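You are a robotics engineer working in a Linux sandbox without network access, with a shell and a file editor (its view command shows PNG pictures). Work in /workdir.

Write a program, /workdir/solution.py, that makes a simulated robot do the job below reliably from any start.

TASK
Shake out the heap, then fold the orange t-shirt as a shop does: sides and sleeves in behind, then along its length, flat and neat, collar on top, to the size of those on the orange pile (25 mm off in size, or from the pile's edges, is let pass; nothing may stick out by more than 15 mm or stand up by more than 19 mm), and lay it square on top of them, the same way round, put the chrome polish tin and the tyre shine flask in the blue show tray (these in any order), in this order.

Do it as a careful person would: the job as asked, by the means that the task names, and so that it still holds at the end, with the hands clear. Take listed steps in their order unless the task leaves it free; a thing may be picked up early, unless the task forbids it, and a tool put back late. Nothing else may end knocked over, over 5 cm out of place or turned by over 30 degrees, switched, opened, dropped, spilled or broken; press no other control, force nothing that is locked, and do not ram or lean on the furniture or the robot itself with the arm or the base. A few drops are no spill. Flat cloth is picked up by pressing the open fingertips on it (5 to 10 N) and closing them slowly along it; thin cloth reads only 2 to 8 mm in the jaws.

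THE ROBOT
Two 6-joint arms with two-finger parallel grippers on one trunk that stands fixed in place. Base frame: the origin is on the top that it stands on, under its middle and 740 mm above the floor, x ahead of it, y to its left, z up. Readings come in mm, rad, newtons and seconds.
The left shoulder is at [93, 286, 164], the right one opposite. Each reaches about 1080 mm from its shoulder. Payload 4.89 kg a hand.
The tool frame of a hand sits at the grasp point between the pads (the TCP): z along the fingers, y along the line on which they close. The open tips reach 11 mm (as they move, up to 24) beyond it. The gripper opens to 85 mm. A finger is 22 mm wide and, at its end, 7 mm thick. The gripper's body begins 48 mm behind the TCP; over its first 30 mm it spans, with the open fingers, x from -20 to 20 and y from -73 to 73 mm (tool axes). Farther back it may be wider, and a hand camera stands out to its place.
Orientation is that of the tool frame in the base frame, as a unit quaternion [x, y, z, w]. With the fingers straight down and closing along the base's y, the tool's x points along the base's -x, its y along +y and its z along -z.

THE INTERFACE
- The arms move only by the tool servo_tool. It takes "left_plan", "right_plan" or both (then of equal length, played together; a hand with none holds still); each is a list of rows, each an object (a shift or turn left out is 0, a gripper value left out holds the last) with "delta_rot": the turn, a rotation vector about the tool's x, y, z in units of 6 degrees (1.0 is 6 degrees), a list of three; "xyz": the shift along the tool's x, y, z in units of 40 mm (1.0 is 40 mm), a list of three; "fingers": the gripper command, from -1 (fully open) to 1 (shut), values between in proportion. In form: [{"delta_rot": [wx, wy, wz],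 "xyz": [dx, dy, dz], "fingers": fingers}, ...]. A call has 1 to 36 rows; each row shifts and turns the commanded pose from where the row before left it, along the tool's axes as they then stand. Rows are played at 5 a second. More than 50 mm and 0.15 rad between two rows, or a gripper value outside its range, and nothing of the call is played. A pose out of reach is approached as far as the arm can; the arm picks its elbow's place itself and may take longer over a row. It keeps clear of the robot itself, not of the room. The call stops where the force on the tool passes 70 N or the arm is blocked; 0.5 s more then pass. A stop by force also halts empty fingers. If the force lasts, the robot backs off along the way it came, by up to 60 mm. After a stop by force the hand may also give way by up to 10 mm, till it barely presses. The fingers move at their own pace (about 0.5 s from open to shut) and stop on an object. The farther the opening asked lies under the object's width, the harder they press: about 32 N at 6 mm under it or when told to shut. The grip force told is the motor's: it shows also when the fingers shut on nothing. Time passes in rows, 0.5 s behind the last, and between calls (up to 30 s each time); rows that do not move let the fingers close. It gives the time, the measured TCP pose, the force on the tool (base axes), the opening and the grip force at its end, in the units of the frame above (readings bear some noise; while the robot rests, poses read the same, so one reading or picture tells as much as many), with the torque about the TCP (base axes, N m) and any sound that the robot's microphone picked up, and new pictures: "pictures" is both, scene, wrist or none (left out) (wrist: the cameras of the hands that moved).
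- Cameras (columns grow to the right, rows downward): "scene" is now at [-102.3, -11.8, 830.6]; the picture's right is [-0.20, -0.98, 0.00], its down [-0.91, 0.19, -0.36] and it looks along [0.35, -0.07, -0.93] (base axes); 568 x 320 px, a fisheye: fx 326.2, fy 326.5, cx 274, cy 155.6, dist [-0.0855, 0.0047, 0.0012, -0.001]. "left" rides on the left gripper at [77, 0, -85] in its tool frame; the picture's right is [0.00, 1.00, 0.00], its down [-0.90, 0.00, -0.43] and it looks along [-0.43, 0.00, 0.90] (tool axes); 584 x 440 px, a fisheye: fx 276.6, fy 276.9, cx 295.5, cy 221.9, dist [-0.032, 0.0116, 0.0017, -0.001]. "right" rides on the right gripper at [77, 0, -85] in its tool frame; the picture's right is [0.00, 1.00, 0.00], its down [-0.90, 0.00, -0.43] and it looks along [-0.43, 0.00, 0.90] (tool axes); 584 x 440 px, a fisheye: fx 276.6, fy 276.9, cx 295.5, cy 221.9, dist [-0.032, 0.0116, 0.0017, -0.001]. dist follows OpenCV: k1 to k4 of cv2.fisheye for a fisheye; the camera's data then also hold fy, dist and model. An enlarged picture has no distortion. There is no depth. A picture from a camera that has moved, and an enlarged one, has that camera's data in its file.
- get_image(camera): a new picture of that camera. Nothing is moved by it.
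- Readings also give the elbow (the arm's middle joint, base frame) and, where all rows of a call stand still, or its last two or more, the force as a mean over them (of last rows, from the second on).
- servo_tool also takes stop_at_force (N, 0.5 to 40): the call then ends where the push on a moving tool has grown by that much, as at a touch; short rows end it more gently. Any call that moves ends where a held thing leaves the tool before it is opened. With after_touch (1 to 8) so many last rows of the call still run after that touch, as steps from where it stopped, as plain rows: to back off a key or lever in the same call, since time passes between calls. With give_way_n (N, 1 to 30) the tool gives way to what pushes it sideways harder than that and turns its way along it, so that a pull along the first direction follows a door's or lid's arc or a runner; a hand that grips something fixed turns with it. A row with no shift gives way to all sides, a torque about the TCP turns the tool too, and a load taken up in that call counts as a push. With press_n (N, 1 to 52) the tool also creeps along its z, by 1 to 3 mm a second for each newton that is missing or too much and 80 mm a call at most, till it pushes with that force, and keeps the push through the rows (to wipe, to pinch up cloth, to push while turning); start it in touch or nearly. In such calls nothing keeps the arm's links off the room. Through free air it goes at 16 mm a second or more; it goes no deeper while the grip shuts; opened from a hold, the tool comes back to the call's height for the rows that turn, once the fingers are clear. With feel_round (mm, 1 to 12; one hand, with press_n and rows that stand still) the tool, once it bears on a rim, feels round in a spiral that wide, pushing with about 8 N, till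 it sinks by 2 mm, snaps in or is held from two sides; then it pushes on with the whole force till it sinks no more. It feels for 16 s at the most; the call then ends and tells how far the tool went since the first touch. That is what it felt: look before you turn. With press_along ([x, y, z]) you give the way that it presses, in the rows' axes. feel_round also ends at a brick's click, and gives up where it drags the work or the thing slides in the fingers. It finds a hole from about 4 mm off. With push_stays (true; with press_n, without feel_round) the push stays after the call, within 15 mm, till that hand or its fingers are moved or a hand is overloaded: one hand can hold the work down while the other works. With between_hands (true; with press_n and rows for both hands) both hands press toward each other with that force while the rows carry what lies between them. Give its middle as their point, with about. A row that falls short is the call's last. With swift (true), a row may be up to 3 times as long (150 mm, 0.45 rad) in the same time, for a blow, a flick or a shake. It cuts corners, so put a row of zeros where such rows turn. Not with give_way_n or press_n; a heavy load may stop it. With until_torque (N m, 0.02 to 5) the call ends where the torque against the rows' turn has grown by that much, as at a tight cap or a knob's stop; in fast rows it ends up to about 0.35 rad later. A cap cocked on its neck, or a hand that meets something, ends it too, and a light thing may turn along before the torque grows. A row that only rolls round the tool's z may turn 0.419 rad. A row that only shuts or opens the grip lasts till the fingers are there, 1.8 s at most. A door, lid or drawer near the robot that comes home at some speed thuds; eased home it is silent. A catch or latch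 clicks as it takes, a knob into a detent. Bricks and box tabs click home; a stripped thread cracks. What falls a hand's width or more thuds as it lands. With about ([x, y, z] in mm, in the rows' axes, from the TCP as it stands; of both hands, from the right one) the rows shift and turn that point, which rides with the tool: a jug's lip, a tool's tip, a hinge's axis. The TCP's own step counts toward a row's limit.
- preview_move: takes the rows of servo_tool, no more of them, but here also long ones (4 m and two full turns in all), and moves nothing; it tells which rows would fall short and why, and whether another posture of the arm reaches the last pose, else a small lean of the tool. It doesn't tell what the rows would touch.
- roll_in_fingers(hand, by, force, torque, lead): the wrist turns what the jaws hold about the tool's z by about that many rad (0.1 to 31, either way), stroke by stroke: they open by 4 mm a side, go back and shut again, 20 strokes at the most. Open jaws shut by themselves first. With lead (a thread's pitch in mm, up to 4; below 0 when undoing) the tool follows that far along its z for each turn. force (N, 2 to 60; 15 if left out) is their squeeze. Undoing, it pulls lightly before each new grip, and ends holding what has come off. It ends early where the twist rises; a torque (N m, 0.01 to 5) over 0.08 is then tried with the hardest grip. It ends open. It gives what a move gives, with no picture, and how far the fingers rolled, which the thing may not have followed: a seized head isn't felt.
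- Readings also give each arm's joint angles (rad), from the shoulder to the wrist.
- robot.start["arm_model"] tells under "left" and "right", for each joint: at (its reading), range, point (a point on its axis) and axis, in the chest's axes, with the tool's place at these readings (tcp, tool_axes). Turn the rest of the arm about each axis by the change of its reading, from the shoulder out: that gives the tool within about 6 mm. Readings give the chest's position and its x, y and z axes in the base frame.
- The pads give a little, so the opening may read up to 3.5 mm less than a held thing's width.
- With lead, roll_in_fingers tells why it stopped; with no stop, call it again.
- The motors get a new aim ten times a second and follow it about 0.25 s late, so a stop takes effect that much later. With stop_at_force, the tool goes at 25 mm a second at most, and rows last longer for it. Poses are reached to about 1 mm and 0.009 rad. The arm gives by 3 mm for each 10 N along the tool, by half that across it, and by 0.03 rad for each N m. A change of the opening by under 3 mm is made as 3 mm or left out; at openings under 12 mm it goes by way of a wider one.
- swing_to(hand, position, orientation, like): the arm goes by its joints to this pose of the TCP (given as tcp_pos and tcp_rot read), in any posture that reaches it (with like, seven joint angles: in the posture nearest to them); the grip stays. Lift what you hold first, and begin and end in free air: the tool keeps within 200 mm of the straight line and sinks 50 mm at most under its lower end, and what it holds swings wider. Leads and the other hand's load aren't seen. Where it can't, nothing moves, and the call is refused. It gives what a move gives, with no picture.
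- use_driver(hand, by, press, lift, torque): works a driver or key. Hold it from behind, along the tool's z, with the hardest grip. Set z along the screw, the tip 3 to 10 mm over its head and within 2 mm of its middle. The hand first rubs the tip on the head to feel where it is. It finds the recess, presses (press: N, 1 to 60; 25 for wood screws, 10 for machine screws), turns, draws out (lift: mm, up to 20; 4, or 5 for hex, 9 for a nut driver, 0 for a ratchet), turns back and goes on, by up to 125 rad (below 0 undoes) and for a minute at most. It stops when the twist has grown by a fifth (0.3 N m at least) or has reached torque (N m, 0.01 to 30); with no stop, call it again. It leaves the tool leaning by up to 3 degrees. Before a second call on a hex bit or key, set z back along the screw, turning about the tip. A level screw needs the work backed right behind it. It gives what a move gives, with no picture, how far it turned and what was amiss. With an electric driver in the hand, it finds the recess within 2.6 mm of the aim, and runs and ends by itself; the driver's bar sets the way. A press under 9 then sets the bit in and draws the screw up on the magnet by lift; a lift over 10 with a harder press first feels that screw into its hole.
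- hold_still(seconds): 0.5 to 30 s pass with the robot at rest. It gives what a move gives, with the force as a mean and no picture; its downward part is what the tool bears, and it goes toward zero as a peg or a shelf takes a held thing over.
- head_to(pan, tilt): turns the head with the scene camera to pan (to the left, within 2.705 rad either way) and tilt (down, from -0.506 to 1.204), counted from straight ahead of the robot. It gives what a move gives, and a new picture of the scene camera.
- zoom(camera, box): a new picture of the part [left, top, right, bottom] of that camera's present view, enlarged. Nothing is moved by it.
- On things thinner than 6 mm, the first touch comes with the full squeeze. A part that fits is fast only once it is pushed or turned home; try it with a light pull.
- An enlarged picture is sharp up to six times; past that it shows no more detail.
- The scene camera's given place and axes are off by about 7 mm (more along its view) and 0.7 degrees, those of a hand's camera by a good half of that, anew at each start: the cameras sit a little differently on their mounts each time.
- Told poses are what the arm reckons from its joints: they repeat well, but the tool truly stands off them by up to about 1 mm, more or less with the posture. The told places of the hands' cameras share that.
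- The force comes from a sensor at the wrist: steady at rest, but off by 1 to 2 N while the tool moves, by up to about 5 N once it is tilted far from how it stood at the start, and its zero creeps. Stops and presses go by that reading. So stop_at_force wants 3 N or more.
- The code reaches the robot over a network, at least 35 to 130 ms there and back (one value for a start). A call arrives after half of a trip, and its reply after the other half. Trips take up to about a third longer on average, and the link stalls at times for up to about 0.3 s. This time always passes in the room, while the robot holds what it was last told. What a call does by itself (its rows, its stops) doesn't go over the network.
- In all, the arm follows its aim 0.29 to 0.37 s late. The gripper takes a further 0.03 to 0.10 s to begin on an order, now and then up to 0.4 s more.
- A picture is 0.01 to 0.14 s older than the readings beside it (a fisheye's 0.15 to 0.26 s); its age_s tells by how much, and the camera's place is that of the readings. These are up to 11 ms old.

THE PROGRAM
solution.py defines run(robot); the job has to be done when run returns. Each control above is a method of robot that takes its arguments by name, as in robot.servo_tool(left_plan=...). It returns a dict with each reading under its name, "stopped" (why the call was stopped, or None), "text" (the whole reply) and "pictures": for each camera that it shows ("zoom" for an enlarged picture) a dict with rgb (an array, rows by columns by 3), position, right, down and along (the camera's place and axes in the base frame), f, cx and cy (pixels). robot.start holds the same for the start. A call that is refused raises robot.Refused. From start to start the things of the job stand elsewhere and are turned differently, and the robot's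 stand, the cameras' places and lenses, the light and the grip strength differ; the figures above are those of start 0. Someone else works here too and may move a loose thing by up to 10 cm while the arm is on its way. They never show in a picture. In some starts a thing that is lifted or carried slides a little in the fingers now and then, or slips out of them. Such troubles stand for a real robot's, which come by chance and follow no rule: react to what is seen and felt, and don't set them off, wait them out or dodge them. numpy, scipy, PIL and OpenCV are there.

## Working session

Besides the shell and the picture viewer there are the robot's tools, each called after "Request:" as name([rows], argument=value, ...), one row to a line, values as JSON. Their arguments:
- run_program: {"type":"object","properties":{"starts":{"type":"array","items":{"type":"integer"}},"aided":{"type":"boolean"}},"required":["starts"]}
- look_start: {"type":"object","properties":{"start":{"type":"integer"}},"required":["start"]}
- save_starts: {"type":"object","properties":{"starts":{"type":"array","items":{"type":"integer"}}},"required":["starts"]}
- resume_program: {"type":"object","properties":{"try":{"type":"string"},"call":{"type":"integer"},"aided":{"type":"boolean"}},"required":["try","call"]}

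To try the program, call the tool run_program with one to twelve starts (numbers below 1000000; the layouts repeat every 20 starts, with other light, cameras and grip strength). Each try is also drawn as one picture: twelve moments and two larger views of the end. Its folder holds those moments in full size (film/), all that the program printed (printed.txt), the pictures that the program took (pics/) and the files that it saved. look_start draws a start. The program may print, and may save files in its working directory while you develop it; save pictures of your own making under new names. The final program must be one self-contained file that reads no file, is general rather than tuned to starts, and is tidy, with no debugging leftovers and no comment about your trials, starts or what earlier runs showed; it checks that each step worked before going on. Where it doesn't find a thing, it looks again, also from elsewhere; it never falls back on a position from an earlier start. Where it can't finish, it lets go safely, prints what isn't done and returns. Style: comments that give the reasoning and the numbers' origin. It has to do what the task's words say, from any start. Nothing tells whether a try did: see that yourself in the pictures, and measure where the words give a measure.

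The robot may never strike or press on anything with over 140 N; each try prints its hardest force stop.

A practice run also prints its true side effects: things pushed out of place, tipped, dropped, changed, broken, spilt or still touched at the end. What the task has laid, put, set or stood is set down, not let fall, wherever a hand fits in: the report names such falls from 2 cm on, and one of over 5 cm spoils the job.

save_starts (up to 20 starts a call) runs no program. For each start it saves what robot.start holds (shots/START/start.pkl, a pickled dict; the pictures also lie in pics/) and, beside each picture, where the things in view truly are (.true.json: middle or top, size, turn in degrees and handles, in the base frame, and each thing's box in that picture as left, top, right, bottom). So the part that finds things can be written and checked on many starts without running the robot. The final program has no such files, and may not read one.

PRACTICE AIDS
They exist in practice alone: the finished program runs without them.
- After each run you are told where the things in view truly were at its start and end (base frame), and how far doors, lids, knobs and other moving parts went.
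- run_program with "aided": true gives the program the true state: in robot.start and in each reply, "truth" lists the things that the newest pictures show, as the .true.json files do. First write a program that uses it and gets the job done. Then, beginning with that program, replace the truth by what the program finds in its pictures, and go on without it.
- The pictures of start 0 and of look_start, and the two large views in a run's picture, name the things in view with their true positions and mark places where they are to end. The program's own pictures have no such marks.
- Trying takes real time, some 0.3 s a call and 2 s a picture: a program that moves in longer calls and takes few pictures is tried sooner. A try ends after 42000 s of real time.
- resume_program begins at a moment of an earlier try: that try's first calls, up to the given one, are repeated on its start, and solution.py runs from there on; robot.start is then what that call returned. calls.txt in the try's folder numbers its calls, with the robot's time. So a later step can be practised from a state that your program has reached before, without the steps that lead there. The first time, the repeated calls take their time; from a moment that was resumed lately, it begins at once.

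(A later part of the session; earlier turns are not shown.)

```bash
cd /workdir; cat w/lib0.py w/lib1.py w/e4.py
```

```text
import time, pickle
_LOG=open('log.txt','w')
def print(*a,**k):
    _LOG.write(' '.join(str(x) for x in a)+'\n'); _LOG.flush()
import numpy as np
import cv2
from scipy.spatial.transform import Rotation as Rot

S2=np.sqrt(0.5)
def uv(u,v,z=0.0): return np.array([(u-v)*S2,(u+v)*S2,z])
def touv(p): return np.array([(p[0]+p[1])*S2,(p[1]-p[0])*S2,p[2]])
def unit(v):
    v=np.asarray(v,float); return v/np.linalg.norm(v)
def frame(z,y):
    z=unit(z); y=unit(np.asarray(y,float)-z*np.dot(y,z))
    return Rot.from_matrix(np.column_stack([np.cross(y,z),y,z]))
DOWN=Rot.from_quat([0,1,0,0])
def down(yaw=0.0,tilt=0.0,toward=None):
    R=Rot.from_rotvec([0,0,yaw])*DOWN
    if tilt:
        t=yaw if toward is None else toward
        R=Rot.from_rotvec(tilt*np.array([np.sin(t),-np.cos(t),0]))*R
    return R
def tip(w):
    return 24.3-(57-np.sqrt(57**2-(w/2-5.5)**2))
def rotm(a,t):
    K=np.array([[0,-a[2],a[1]],[a[2],0,-a[0]],[-a[1],a[0],0]])
    return np.eye(3)+np.sin(t)*K+(1-np.cos(t))*K@K
class Arm:
    J=[0,1,3,4,5,6]
    def __init__(s,m,chest):
        s.at=np.array(m['at'])[s.J]; s.rng=np.array(m['range'])[s.J]
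        s.pt=np.array(m['point'])[s.J]+chest; s.ax=np.array([unit(m['axis'][j]) for j in s.J])
        s.tcp=np.array(m['tcp'])+chest; s.R=np.array(m['tool_axes']).T
    def fk(s,q):
        R=np.eye(3); t=np.zeros(3); pts=[]; axs=[]
        for p,a,d in zip(s.pt,s.ax,q-s.at):
            pts.append(R@p+t); axs.append(R@a)
            M=rotm(a,d); t=R@(p-M@p)+t; R=R@M
        return R@s.tcp+t,R@s.R,np.array(pts),np.array(axs)
    def ik(s,p,R,q):
        q=np.array(q,float); M=R.as_matrix()
        for _ in range(40):
            t,A,pts,axs=s.fk(q)
            e=np.r_[p-t,300*Rot.from_matrix(M@A.T).as_rotvec()]
            if np.linalg.norm(e)<0.5: return q
            J=np.vstack([np.cross(axs,t-pts).T,300*axs.T])
            d=np.linalg.solve(J.T@J+100*np.eye(6),J.T@e)
            q=np.clip(q+d*min(1,0.5/np.abs(d).max()),s.rng[:,0]+0.03,s.rng[:,1]-0.03)
        return None

class Bot:
    def __init__(s, robot):
        s.r=robot; s.last=robot.start; s.n=0
        s.grip={h:1-2*min(85,robot.start[h+'_grip_width'])/85 if robot.start[h+'_gripper_force']<5 else 1 for h in('left','right')}
        s.log=[]; s.t0=time.time()
    def pos(s,h): return np.array(s.last[h+'_tcp_pos'],float)
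    def rot(s,h): return Rot.from_quat(s.last[h+'_tcp_rot'])
    def q(s,h): return np.array(s.last[h+'_joint angles'])[Arm.J]
    def truth(s,name='orange t-shirt'):
        return s.T.get(name)
    T={}
    def call(s,name,note='',**k):
        t=time.time()
        o=getattr(s.r,name)(**k); s.n+=1
        if 'left_tcp_pos' in o: s.last=o
        for th in reversed(o.get('truth') or []): s.T[th['name']]=th
        L=s.last
        print('%3d %-10s %-14s wall %5.1f t=%s L%s w%.1f F%s R%s w%.1f F%s %s'%(s.n,name,note,time.time()-t,o.get('time_s'),np.round(L['left_tcp_pos']).astype(int),L['left_grip_width'],L['left_contact_force'],np.round(L['right_tcp_pos']).astype(int),L['right_grip_width'],L['right_contact_force'],(o.get('stopped') or '')[:70]),flush=True)
        for l in o.get('text','').split('\n'):
            if 'reach' in l or 'sound' in l or 'short' in l or 'heard' in l: print('      !',l[:220])
        for th in o.get('truth') or []:
            if th['name']=='orange t-shirt': print('      T',th['own_corners'],th['neck'],th['lies_open'],th['top_z'])
        s.log.append((s.n,name,note,{k:v for k,v in o.items() if k!='pictures'}))
        pickle.dump(s.log,open('log.pkl','wb'))
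        return o
    def play(s,paths,note='',**k):
        """paths: hand -> list of (pos, rot, fingers or None), one a row."""
        n=max(len(p) for p in paths.values()); plans={}
        for h,path in paths.items():
            p0,R0=s.pos(h),s.rot(h); rows=[]
            for p,R,g in list(path)+[path[-1]]*(n-len(path)):
                row={'xyz':[float(x) for x in R0.inv().apply(p-p0)/40],'delta_rot':[float(x) for x in (R0.inv()*R).as_rotvec()/np.radians(6)]}
                if g is not None: row['fingers']=float(g); s.grip[h]=g
                rows.append(row); p0,R0=p,R
            plans[h+'_plan']=rows
        for i in range(0,n,36):
            kk=dict(k)
            if i+36<n: kk.pop('pictures',None)
            o=s.call('servo_tool',note,**{a:r[i:i+36] for a,r in plans.items()},**kk)
            if o['stopped']: break
        return o
    def move(s,goals,note='',step=48,turn=None,**k):
        """goals: hand -> list of waypoints (pos, rot[, fingers]); legs are played together."""
        turn=turn or (0.42 if step>50 else 0.145)
        if step>50: k['swift']=True
        goals={h:(g if isinstance(g,list) else [g]) for h,g in goals.items()}
        m=max(len(g) for g in goals.values())
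        cur={h:(s.pos(h),s.rot(h)) for h in goals}; paths={h:[] for h in goals}
        for i in range(m):
            leg={h:g[min(i,len(g)-1)] for h,g in goals.items()}
            n=1
            for h,g in leg.items():
                n=max(n,int(np.ceil(np.linalg.norm(np.array(g[0])-cur[h][0])/step)),int(np.ceil((cur[h][1].inv()*g[1]).magnitude()/turn)))
            for h,g in leg.items():
                p0,R0=cur[h]; w=(R0.inv()*g[1]).as_rotvec(); d=np.array(g[0],float)-p0
                for j in range(1,n+1):
                    paths[h].append((p0+d*j/n,R0*Rot.from_rotvec(w*j/n),g[2] if len(g)>2 else None))
                cur[h]=(p0+d,g[1])
        return s.play(paths,note,**k)
def gw(w): return 1-2*w/85
BASE={'left':np.array([60.,420,0]),'right':np.array([60.,-420,0])}
def azim(h,p):
    d=np.asarray(p)[:2]-BASE[h][:2]; return np.arctan2(d[1],d[0])
def aim(h,p,tilt,extra=0.0):
    return down(azim(h,p)+extra,np.radians(tilt))
def which(robot):
    p=np.round(robot.start['left_tcp_pos'][:2]); return STARTS[int(np.argmin([np.linalg.norm(p-np.array(q)) for q in STARTPOS]))]
def pinch(b,h,p,R,w=50,z0=8,force=7,note='pinch'):
    p=np.array(p,float)
    b.move({h:(np.array([p[0],p[1],tip(w)+z0+70]),R,gw(w))},note+' over',step=130)
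    b.move({h:(np.array([p[0],p[1],tip(w)+z0]),R)},note+' down',step=35)
    P,R=b.pos(h),b.rot(h)
    rows=[(P,R,None)]*3+[(P,R,gw(w*(1-i/3))) for i in (1,2,3)]
    return b.play({h:rows},note+' shut',press_n=force,pictures='wrist')
def shut(b,h,g=1,**k):
    return b.play({h:[(b.pos(h),b.rot(h),g)]},'fingers',**k)
def corners(b):
    return np.array(b.truth()['own_corners'])
STARTS=list(range(20))
STARTPOS= [[523, 396], [624, 342], [548, 304], [461, 524], [495, 264], [552, 251], [520, 293], [537, 335], [575, 407], [482, 287], [529, 187], [610, 331], [543, 307], [570, 378], [497, 261], [501, 252], [502, 250], [540, 152], [526, 390], [571, 359]]
# ---------------------------------------------------------------- poses
U=uv(1,0); V=uv(0,1); Z=np.array([0,0,1.])
def stretch_of(h,p,R):
    z=R.apply([0,0,1.]); W=np.asarray(p)-242*z-BASE[h]
    r=np.hypot(W[0],W[1])
    if r<140: return 0.0
    az=np.arctan2(W[1],W[0])+np.arcsin(134/r)*(1 if h=='left' else -1)
    a=np.array([-np.sin(az),np.cos(az),0]); f=np.array([np.cos(az),np.sin(az),0])
    w1=W-100*unit(np.cross(z,a))
    return np.hypot(w1@f,w1[2]-164)/817
def pose(h,p,yaw,along=None,lim=0.975):
    """Upright where the arm allows, else leaned just enough. along: lean only about the closing axis."""
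    p=np.asarray(p,float); az=azim(h,p); r=np.linalg.norm((p-BASE[h])[:2])
    def lean(to):
        if not along: return to
        return yaw if np.cos(to-yaw)>0 else yaw+np.pi
    if r<270:
        for t in range(0,50,2):
            R=down(yaw,np.radians(t),lean(az+np.pi))
            if np.linalg.norm((p-242*R.apply([0,0,1.])-BASE[h])[:2])>=(268 if p[2]<150 else 240): break
        if stretch_of(h,p,R)<=lim: return p,R
    best=None
    for t in range(0,100,2):
        R=down(yaw,np.radians(t),lean(az)); s=stretch_of(h,p,R)
        if s<=lim: return p,R
        if best is None or s<best[0]: best=(s,R)
    print('   far',h,touv(p).round(),best[0])
    return p,best[1]
# ---------------------------------------------------------------- pictures
def project(cam, P):
    d=np.asarray(P,float)-np.asarray(cam['position'],float)
    x=d@np.asarray(cam['right']); y=d@np.asarray(cam['down']); z=d@np.asarray(cam['along'])
    fy=cam.get('fy',cam['f'])
    if cam.get('model')=='fisheye':
        r=np.hypot(x,y)+1e-9; th=np.arctan2(r,z); k=cam['dist']; t2=th*th
        td=th*(1+t2*(k[0]+t2*(k[1]+t2*(k[2]+t2*k[3]))))
        u=cam['f']*td*x/r+cam['cx']; v=fy*td*y/r+cam['cy']; bad=th>1.35
    else:
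        u=cam['f']*x/z+cam['cx']; v=fy*y/z+cam['cy']; bad=z<=0
    return np.stack([np.where(bad,-1e4,u),v],-1)
RES=2.0; U0,U1,V0,V1=60,1160,-600,400
def topmap(cam,z=3):
    A,B=np.meshgrid(np.arange(U1,U0,-RES),np.arange(V1,V0,-RES),indexing='ij')
    p=project(cam,np.stack([(A-B)*S2,(A+B)*S2,A*0+z],-1)).astype(np.float32)
    return cv2.remap(cam['rgb'],p[...,0],p[...,1],cv2.INTER_LINEAR)
def px(p):
    q=touv(np.r_[p[:2],0]); return np.array([(V1-q[1])/RES,(U1-q[0])/RES])
def unpx(c):
    c=np.asarray(c,float); a=U1-c[...,1]*RES; b=V1-c[...,0]*RES
    return np.stack([(a-b)*S2,(a+b)*S2,0*a],-1)
def orange(im):
    f=cv2.GaussianBlur(im,(3,3),0).astype(np.float32)+1
    r=f[...,1]/f[...,0]; sel=(r>0.85)&(f[...,0]>50); sel[:150]=False; sel[:,:80]=False; sel[:,400:]=False
    grey=np.median(f[sel],0); f=f/grey
    return ((f[...,1]/f[...,0]<0.68)&(f[...,2]/f[...,0]<0.5)).astype(np.uint8)
class View:
    def __init__(s,b,cam,name):
        s.im=topmap(cam); m=orange(s.im)
        m[:,int((V1-b.edge+4)/RES):]=0; m[:,:int((V1-b.edge-805)/RES)]=0
        t=b.pile; c=np.array(t['centre']); a=np.radians(t['yaw']); d=np.array([np.cos(a),np.sin(a),0]); e=np.array([-d[1],d[0],0])
        cp=cam['position']; pts=[]
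        for z in (0,40):
            for i,j in((1,1),(1,-1),(-1,-1),(-1,1)):
                q=c+150*i*d+192*j*e; q[2]=z; pts.append(px(cp+(q-cp)*(cp[2]-3)/(cp[2]-z)))
        cv2.fillConvexPoly(m,cv2.convexHull(np.array(pts).astype(np.int32)),0)
        m=cv2.morphologyEx(m,cv2.MORPH_OPEN,np.ones((3,3),np.uint8))
        cs,_=cv2.findContours(m,cv2.RETR_EXTERNAL,cv2.CHAIN_APPROX_NONE); c=max(cs,key=cv2.contourArea)
        s.m=np.zeros_like(m); cv2.drawContours(s.m,[c],-1,1,-1); s.out=unpx(c[:,0]); s.c=c
        s.mid=unpx(np.argwhere(s.m)[:,::-1].mean(0)); s.name=name
    def inside(s,p):
        c=np.round(px(p)).astype(int)
        return 0<=c[1]<s.m.shape[0] and 0<=c[0]<s.m.shape[1] and s.m[c[1],c[0]]>0
    def end(s,p,d):
        p=np.array(p,float); p[2]=0
        while s.inside(p+d): p=p+d
        return p
    def inward(s,p,dist,r=45):
        P=unpx(np.argwhere(s.m)[:,::-1]); q=P[np.linalg.norm(P-p,axis=1)<r].mean(0)
        return p+unit(q-p)*dist
    def save(s,*pts):
        im=s.im[:,:,::-1].copy(); cv2.drawContours(im,[s.c],-1,(0,255,0),1)
        for p in pts: cv2.circle(im,tuple(int(x) for x in px(p)),4,(255,0,0),-1)
        cv2.imwrite('v_%s.png'%s.name,im)
YAW={'left':np.radians(-45),'right':np.radians(135)}
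def look(b,name):
    g={}
    for h in ('left','right'):
        p=b.pos(h); g[h]=[(np.array([p[0],p[1],max(p[2],200)]),b.rot(h),gw(85))]
    g['left']+=[pose('left',uv(500,-130,400),0),(uv(500,-130,630),down(np.pi/4))]
    g['right']+=[pose('right',uv(250,-480,350),np.pi/2),(uv(60,-480,400),down(np.pi/2))]
    o=b.move(g,'look '+name,step=140,pictures='wrist')
    o=b.call('hold_still',seconds=0.5)
    cam=b.call('get_image',camera='left')['pictures']['left']
    b.call('zoom',camera='left',box=[146,0,446,300])
    b.nv+=1
    return View(b,cam,'%02d_%s'%(b.nv,name))
def pinch2(b,at,w=45,z0=6,force=7,note='pinch',pre=2,steps=3):
    """at: hand -> (point, yaw)"""
    over={}; low={}
    for h,(p,yaw) in at.items():
        p,R=pose(h,np.r_[p[:2],25],yaw,along=True,lim=0.985); z=R.apply([0,0,1.]); t=np.arccos(-z[2])
        p=np.r_[p[:2],z0+tip(w)*np.cos(t)+11*np.sin(t)]
        if t>0.01: p[:2]-=unit(z[:2])*(tip(w)*np.sin(t)-11*np.cos(t)*min(1,t/0.3))
        print('  pinch',h,touv(p).round(),'tilt',np.degrees(t).round())
        mid=(b.pos(h)+p)/2; mid[2]=max(b.pos(h)[2]*0.6,280)
        over[h]=[pose(h,mid,yaw)+(gw(w),),(p+[0,0,130],R),(p+[0,0,70],R)]; low[h]=(p,R)
    b.move(over,note+' over',step=130,pictures='wrist')
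    b.move(low,note+' down',step=40)
    rows={h:[(b.pos(h),b.rot(h),None)]*pre+[(b.pos(h),b.rot(h),gw(w*(1-i/steps))) for i in range(1,steps+1)] for h in at}
    return b.play(rows,note+' shut',press_n=force)
def carry(b,way,yaws,note,step=48,**k):
    """way: list of dicts hand -> point"""
    return b.move({h:[pose(h,w[h],yaws[h] if not isinstance(yaws,list) else yaws[i][h]) for i,w in enumerate(way)] for h in way[0]},note,step=step,**k)
def release(b,hands,w=40,away=None):
    g={}
    for h in hands:
        p,R=b.pos(h),b.rot(h); a=np.zeros(3) if away is None else away
        g[h]=[(p+[0,0,1],R,gw(w)),(p+[0,0,2],R,gw(w)),(p+[0,0,4],R,gw(w)),(p+a+[0,0,30],R,None),(p+a+[0,0,75],R,None)]
    return b.play(g,'release')
def line_lay(b,vw):
    o=vw.out; p=o[np.argmax(np.linalg.norm(o-vw.mid,axis=1))]; q=vw.inward(p,18); vw.save(q)
    a=np.arctan2(*(q-p)[1::-1]); a=(a+np.radians(110))%np.pi-np.radians(110)
    pinch2(b,{'left':(q,a)},w=70,z0=16,force=6)
    A=uv(b.u0+190,b.edge+70); B=uv(b.u0+350,b.edge+770); d=unit(B-A); y=YAW['left']
    mid=uv(b.u0+250,b.edge+250)
    way=[q+200*Z,mid+600*Z,mid+880*Z]
    carry(b,[{'left':w} for w in way],[{'left':a},{'left':y},{'left':y}],'lift',step=90)
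    P,R=b.pos('left'),b.rot('left')
    b.play({'left':[(P-90*Z,R,None),(P-90*Z,R,None),(P,R,None),(P,R,None)]*2},'shake',swift=True,pictures='scene')
    way=[A+850*Z,A+780*Z]+[A+d*s+(780-s)*Z for s in (120,260,450,720)]+[A+d*745+35*Z]
    carry(b,[{'left':w} for w in way],{'left':y},'line',step=70)
    release(b,['left'],60)
def diagonal(b,vw):
    o=vw.out; d=unit(uv(0.22,1)); pL=o[np.argmax(o@d)]; pR=o[np.argmin(o@d)]
    qL,qR=vw.inward(pL,18),vw.inward(pR,18); vw.save(qL,qR); s=np.linalg.norm(qL-qR); print('line',s)
    pinch2(b,{'left':(qL,np.radians(-57)),'right':(qR,np.radians(123))},w=60,z0=10)
    s=max(s+25,735)
    e=uv(np.cos(0.35),np.sin(0.35)); g=uv(np.sin(0.35),-np.cos(0.35)); sh=uv(b.u0+190,b.edge+550)
    R0=sh-385*e
    y0={'left':np.radians(-57),'right':np.radians(123)}; y1={'left':np.radians(-105),'right':np.radians(75)}
    def two(t,z): return {'right':R0+g*t+z*Z,'left':R0+s*e+g*t+z*Z}
    way=[{'left':qL+250*Z-20*d,'right':qR+250*Z+20*d},{'left':uv(b.u0+430,b.edge+660,560),'right':uv(b.u0-20,b.edge+180,560)},two(0,540)]
    carry(b,way,[y0,{'left':np.radians(-85),'right':np.radians(100)},y1],'diag up',step=80,pictures='scene')
    way=[two(-20,470),two(220,230),{'right':uv(b.u0+90,b.edge+110,120),'left':uv(b.u0+520,b.edge+380,110)},{'right':uv(b.u0+130,b.edge+50,35),'left':uv(b.u0+440,b.edge+300,45)}]
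    carry(b,way,y1,'diag lay',step=55)
    release(b,['left','right'],60)
def side_lay(b,vw,par):
    T=b.truth(); C=np.array(T['own_corners'])*[1,1,0]; neck=np.array(T['neck'])*[1,1,0]
    k=int(np.argmin([np.linalg.norm(C[i]-uv(b.u0+130,b.edge+50)) for i in (0,1)])); S=C[3-k]
    o=vw.out; t=S+150*unit(neck-S); t=t+unit(t-vw.mid)*20
    pL=o[np.argmin(np.linalg.norm(o-t,axis=1))]; pR=o[np.argmin(np.linalg.norm(o-C[k],axis=1))]
    qL,qR=vw.inward(pL,15),vw.inward(pR,18); vw.save(qL,qR); print('side',k,np.linalg.norm(qL-qR))
    pinch2(b,{'left':(qL,YAW['left']),'right':(qR,YAW['right'])},w=par['w'],z0=8)
    s=par['span']; vR=b.edge+25
    def two(u,z): return {'right':uv(b.u0+u,vR,z),'left':uv(b.u0+u,vR+s,z)}
    carry(b,[{'left':qL+200*Z,'right':qR+200*Z},two(250,640)],YAW,'side up',step=90,pictures='scene')
    b.call('zoom',camera='scene',box=[150,0,470,320])
    if k==0: way=[two(330,580),two(450,460),two(440,440),two(230,230),two(30,35),two(10,28)]
    else: way=[two(130,580),two(20,460),two(30,440),two(230,240),two(420,50),two(450,35)]
    carry(b,way,YAW,'side lay',step=55)
    release(b,['left','right'],50)
def tuck(b,qL,qR,out,shift,par,yaws=YAW,H=230,note='tuck'):
    pinch2(b,{'left':(qL,yaws['left']),'right':(qR,yaws['right'])},w=par['tw'],z0=6,force=par['f'],note=note)
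    d=unit(qL-qR)*par['pull']/2
    def two(t,z,f=1): return {'right':qR-d*f+out*t+z*Z,'left':qL+d*f+out*t+z*Z}
    way=[two(-30,70,0.5),two(-(H-40),H+20),two(-(H-60),H+10),two(-20,55),two(shift,32),two(shift,26)]
    carry(b,way[:2],yaws,note+' up',step=48,pictures='both')
    carry(b,way[2:],yaws,note+' lay',step=40,pictures='wrist')
    release(b,['left','right'],35)
def run(robot):
    b=Bot(robot); n=which(robot); print('start',n); b.nv=0
    for th in robot.start['truth']: b.T[th['name']]=th
    b.edge=-490+{0:50,3:100}.get(n,0); b.u0=290-{0:50,16:50,10:100,17:100}.get(n,0)
    par={1:dict(w=45,span=550,tw=40,f=7,pull=10),2:dict(w=45,span=560,tw=55,f=7,pull=10),5:dict(w=55,span=540,tw=30,f=9,pull=15),
         6:dict(w=45,span=550,tw=40,f=9,pull=10),9:dict(w=55,span=560,tw=55,f=5,pull=5),13:dict(w=45,span=550,tw=70,f=7,pull=10)}[n]
    b.call('head_to',pan=0.45,tilt=0.62)
    b.move({'left':(uv(850,0,450),down(np.pi/4))},step=120,pictures='wrist'); b.pile=b.T['folded orange t-shirt']
    line_lay(b,look(b,'heap'))
    diagonal(b,look(b,'line'))
    side_lay(b,look(b,'diag'),par)
    vw=look(b,'flat')
    T=b.truth(); C=np.array(T['own_corners'])*[1,1,0]; neck=np.array(T['neck'])*[1,1,0]
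    if T['lies_open']<0.6: vw.save(); return
    m=(C[0]+C[1])/2; y=unit(neck-m); x=np.array([y[1],-y[0],0]); c=m+300*y
    qL=vw.end(c-140*x,y)-16*y; qR=vw.end(c-140*x,-y)+16*y; vw.save(qL,qR)
    tuck(b,qL,qR,-x,min(60,(qL+qR)@U/2-b.u0-40),par,note='near')
    vw=look(b,'near')
    e=np.array([vw.end(vw.mid+y*t,-x) for t in (-200,-150,-100,100,150,200)]); y=unit(e[3:].mean(0)-e[:3].mean(0)); x=np.array([y[1],-y[0],0]); c=e.mean(0)+279*x
    qL=vw.end(c,y)-16*y; qR=vw.end(c,-y)+16*y; vw.save(qL,qR)
    tuck(b,qL,qR,x,20,par,note='far')
    vw=look(b,'far')
    top=np.max(vw.out@y); c=vw.mid+y*(top-361-vw.mid@y)
    qL=vw.end(c,x)-16*x; qR=vw.end(c,-x)+16*x; vw.save(qL,qR)
    ys={'left':np.radians(45),'right':np.radians(45)}
    pinch2(b,{'left':(qL,ys['left']),'right':(qR,ys['right'])},w=max(50,par['tw']),z0=12,force=par['f'],note='len')
    def two(t,z): return {'right':qR-3*x-y*t+z*Z,'left':qL+3*x-y*t+z*Z}
    carry(b,[two(-30,80),two(-130,200),two(-130,310)],ys,'len up',pictures='both')
    carry(b,[two(-110,300),two(120,65),two(150,38)],ys,'len lay',step=40,pictures='wrist')
    release(b,['left','right'],40)
    look(b,'packet').save()
```

Request:
run_program(starts=[1,2,5,6,9,13], aided=true)

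```text
start 1: the program ran to its end; ended at 152 s after 68 calls; force stops 0; side effects: none; picture: runs/007_start1/film.png
truly, at the start (base frame, mm): orange t-shirt middle [590.0, 262.0, 44.0], its own corners (two of the hem, then the upper outer ends) [[518.0, 323.0, 4.0], [611.0, 268.0, 2.0], [444.0, 230.0, 12.0], [583.0, 353.0, 1.0]], the middle of its top edge [645.0, 162.0, 5.0], 12% lying open; chrome polish tin middle [396.0, -99.0, 28.0], turned -179.0 degrees; meet tray top [226.0, 59.0, 4.0], turned 45.0 degrees; tyre shine flask middle [397.0, -189.0, 62.0], turned -179.0 degrees; polish board middle [396.0, -144.0, 5.0], turned -179.0 degrees; folded orange t-shirt middle [649.0, 654.0, 29.0], turned 59.0 degrees
truly, at the end (base frame, mm): orange t-shirt middle [482.0, 246.0, 16.0], its own corners (two of the hem, then the upper outer ends) [[429.0, 173.0, 2.0], [546.0, 331.0, 1.0], [443.0, 316.0, 1.0], [365.0, 261.0, 1.0]], the middle of its top edge [368.0, 396.0, 2.0], 33% lying open; chrome polish tin middle [396.0, -99.0, 28.0], turned -179.0 degrees; meet tray top [226.0, 59.0, 4.0], turned 45.0 degrees; tyre shine flask middle [397.0, -189.0, 62.0], turned -179.0 degrees; polish board middle [396.0, -144.0, 5.0], turned -179.0 degrees

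start 2: the program crashed; ended at 8 s after 6 calls; force stops 0; side effects: none; picture: runs/007_start2/film.png
truly, at the start (base frame, mm): orange t-shirt middle [590.0, 262.0, 44.0], its own corners (two of the hem, then the upper outer ends) [[518.0, 323.0, 4.0], [611.0, 268.0, 2.0], [444.0, 230.0, 12.0], [583.0, 353.0, 1.0]], the middle of its top edge [645.0, 162.0, 5.0], 12% lying open; chrome polish tin middle [373.0, -91.0, 28.0], turned -140.0 degrees; meet tray top [221.0, 37.0, 4.0], turned 14.0 degrees; tyre shine flask middle [431.0, -160.0, 62.0], turned -140.0 degrees; polish board middle [402.0, -125.0, 5.0], turned -140.0 degrees
truly, at the end (base frame, mm): orange t-shirt middle [590.0, 262.0, 44.0], its own corners (two of the hem, then the upper outer ends) [[518.0, 323.0, 4.0], [611.0, 268.0, 2.0], [444.0, 230.0, 12.0], [583.0, 353.0, 1.0]], the middle of its top edge [645.0, 162.0, 5.0], 12% lying open; chrome polish tin middle [373.0, -91.0, 28.0], turned -140.0 degrees; meet tray top [221.0, 37.0, 4.0], turned 14.0 degrees; tyre shine flask middle [431.0, -160.0, 62.0], turned -140.0 degrees; polish board middle [402.0, -125.0, 5.0], turned -140.0 degrees
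solution.py:232: RuntimeWarning: invalid value encountered in arccos
  p,R=pose(h,np.r_[p[:2],25],yaw,along=True,lim=0.985); z=R.apply([0,0,1.]); t=np.arccos(-z[2])
Traceback (most recent call last):
  File "solution.py", line 309, in run
    line_lay(b,look(b,'heap'))
    ~~~~~~~~^^^^^^^^^^^^^^^^^^
  File "solution.py", line 254, in line_lay
    pinch2(b,{'left':(q,a)},w=70,z0=16,force=6)
    ~~~~~~^^^^^^^^^^^^^^^^^^^^^^^^^^^^^^^^^^^^^
  File "solution.py", line 238, in pinch2
    b.move(over,note+' over',step=130,pictures='wrist')
    ~~~~~~^^^^^^^^^^^^^^^^^^^^^^^^^^^^^^^^^^^^^^^^^^^^^
  File "solution.py", line 104, in move
    n=max(n,int(np.ceil(np.linalg.norm(np.array(g[0])-cur[h][0])/step)),int(np.ceil((cur[h][1].inv()*g[1]).magnitude()/turn)))
            ~~~^^^^^^^^^^^^^^^^^^^^^^^^^^^^^^^^^^^^^^^^^^^^^^^^^^^^^^^^
ValueError: cannot convert float NaN to integer

start 5: the program ran to its end; ended at 139 s after 68 calls; force stops 0; side effects: none; picture: runs/007_start5/film.png
truly, at the start (base frame, mm): orange t-shirt middle [590.0, 262.0, 44.0], its own corners (two of the hem, then the upper outer ends) [[518.0, 323.0, 4.0], [611.0, 268.0, 2.0], [444.0, 230.0, 12.0], [583.0, 353.0, 1.0]], the middle of its top edge [645.0, 162.0, 5.0], 12% lying open; chrome polish tin middle [451.0, -154.0, 28.0], turned 103.0 degrees; meet tray top [237.0, 10.0, 4.0], turned 59.0 degrees; tyre shine flask middle [363.0, -175.0, 62.0], turned 103.0 degrees; polish board middle [407.0, -164.0, 5.0], turned 103.0 degrees
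truly, at the end (base frame, mm): orange t-shirt middle [486.0, 227.0, 16.0], its own corners (two of the hem, then the upper outer ends) [[410.0, 145.0, 4.0], [533.0, 353.0, 2.0], [453.0, 312.0, 17.0], [400.0, 207.0, 1.0]], the middle of its top edge [336.0, 344.0, 2.0], 33% lying open; chrome polish tin middle [451.0, -154.0, 28.0], turned 103.0 degrees; meet tray top [237.0, 10.0, 4.0], turned 59.0 degrees; tyre shine flask middle [363.0, -175.0, 62.0], turned 103.0 degrees; polish board middle [407.0, -164.0, 5.0], turned 103.0 degrees

start 6: the program ran to its end; ended at 137 s after 68 calls; force stops 0; side effects: none; picture: runs/007_start6/film.png
truly, at the start (base frame, mm): orange t-shirt middle [570.0, 218.0, 44.0], its own corners (two of the hem, then the upper outer ends) [[642.0, 158.0, 4.0], [549.0, 213.0, 2.0], [715.0, 250.0, 12.0], [576.0, 128.0, 1.0]], the middle of its top edge [515.0, 318.0, 5.0], 12% lying open; chrome polish tin middle [407.0, -196.0, 28.0], turned 41.0 degrees; meet tray top [224.0, 68.0, 4.0], turned 18.0 degrees; tyre shine flask middle [348.0, -128.0, 62.0], turned 41.0 degrees; polish board middle [378.0, -162.0, 5.0], turned 41.0 degrees
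truly, at the end (base frame, mm): orange t-shirt middle [475.0, 242.0, 15.0], its own corners (two of the hem, then the upper outer ends) [[430.0, 168.0, 2.0], [475.0, 326.0, 1.0], [418.0, 309.0, 1.0], [345.0, 255.0, 4.0]], the middle of its top edge [361.0, 370.0, 2.0], 31% lying open; chrome polish tin middle [407.0, -196.0, 28.0], turned 41.0 degrees; meet tray top [223.0, 66.0, 4.0], turned 19.0 degrees; tyre shine flask middle [348.0, -128.0, 62.0], turned 41.0 degrees; polish board middle [378.0, -162.0, 5.0], turned 41.0 degrees

start 9: the program ran to its end; ended at 143 s after 68 calls; force stops 0; side effects: none; picture: runs/007_start9/film.png
truly, at the start (base frame, mm): orange t-shirt middle [570.0, 218.0, 44.0], its own corners (two of the hem, then the upper outer ends) [[642.0, 158.0, 4.0], [549.0, 213.0, 2.0], [715.0, 250.0, 12.0], [576.0, 128.0, 1.0]], the middle of its top edge [515.0, 318.0, 5.0], 12% lying open; chrome polish tin middle [365.0, -172.0, 28.0], turned -23.0 degrees; meet tray top [238.0, 81.0, 4.0], turned 42.0 degrees; tyre shine flask middle [400.0, -89.0, 62.0], turned -23.0 degrees; polish board middle [383.0, -130.0, 5.0], turned -23.0 degrees
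truly, at the end (base frame, mm): orange t-shirt middle [466.0, 213.0, 16.0], its own corners (two of the hem, then the upper outer ends) [[374.0, 85.0, 10.0], [517.0, 321.0, 1.0], [432.0, 299.0, 1.0], [368.0, 175.0, 20.0]], the middle of its top edge [347.0, 359.0, 2.0], 34% lying open; chrome polish tin middle [365.0, -172.0, 28.0], turned -23.0 degrees; meet tray top [235.0, 77.0, 4.0], turned 44.0 degrees; tyre shine flask middle [400.0, -89.0, 62.0], turned -23.0 degrees; polish board middle [383.0, -130.0, 5.0], turned -23.0 degrees

start 13: the program ran to its end; ended at 164 s after 68 calls; force stops 0; side effects: none; picture: runs/007_start13/film.png
truly, at the start (base frame, mm): orange t-shirt middle [590.0, 262.0, 44.0], its own corners (two of the hem, then the upper outer ends) [[518.0, 323.0, 4.0], [611.0, 268.0, 2.0], [444.0, 230.0, 12.0], [583.0, 353.0, 1.0]], the middle of its top edge [645.0, 162.0, 5.0], 12% lying open; chrome polish tin middle [337.0, -89.0, 28.0], turned -129.0 degrees; meet tray top [246.0, 53.0, 4.0], turned 21.0 degrees; tyre shine flask middle [407.0, -146.0, 62.0], turned -129.0 degrees; polish board middle [372.0, -117.0, 5.0], turned -129.0 degrees; folded orange t-shirt middle [650.0, 647.0, 29.0], turned 38.0 degrees; folded orange t-shirt middle [658.0, 646.0, 10.0], turned 35.0 degrees
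truly, at the end (base frame, mm): orange t-shirt middle [402.0, 337.0, 20.0], its own corners (two of the hem, then the upper outer ends) [[456.0, 70.0, 2.0], [577.0, 313.0, 2.0], [351.0, 361.0, 8.0], [345.0, 370.0, 1.0]], the middle of its top edge [274.0, 480.0, 2.0], 35% lying open; chrome polish tin middle [337.0, -89.0, 28.0], turned -129.0 degrees; meet tray top [246.0, 53.0, 4.0], turned 21.0 degrees; tyre shine flask middle [407.0, -146.0, 62.0], turned -129.0 degrees; polish board middle [372.0, -117.0, 5.0], turned -129.0 degrees
```

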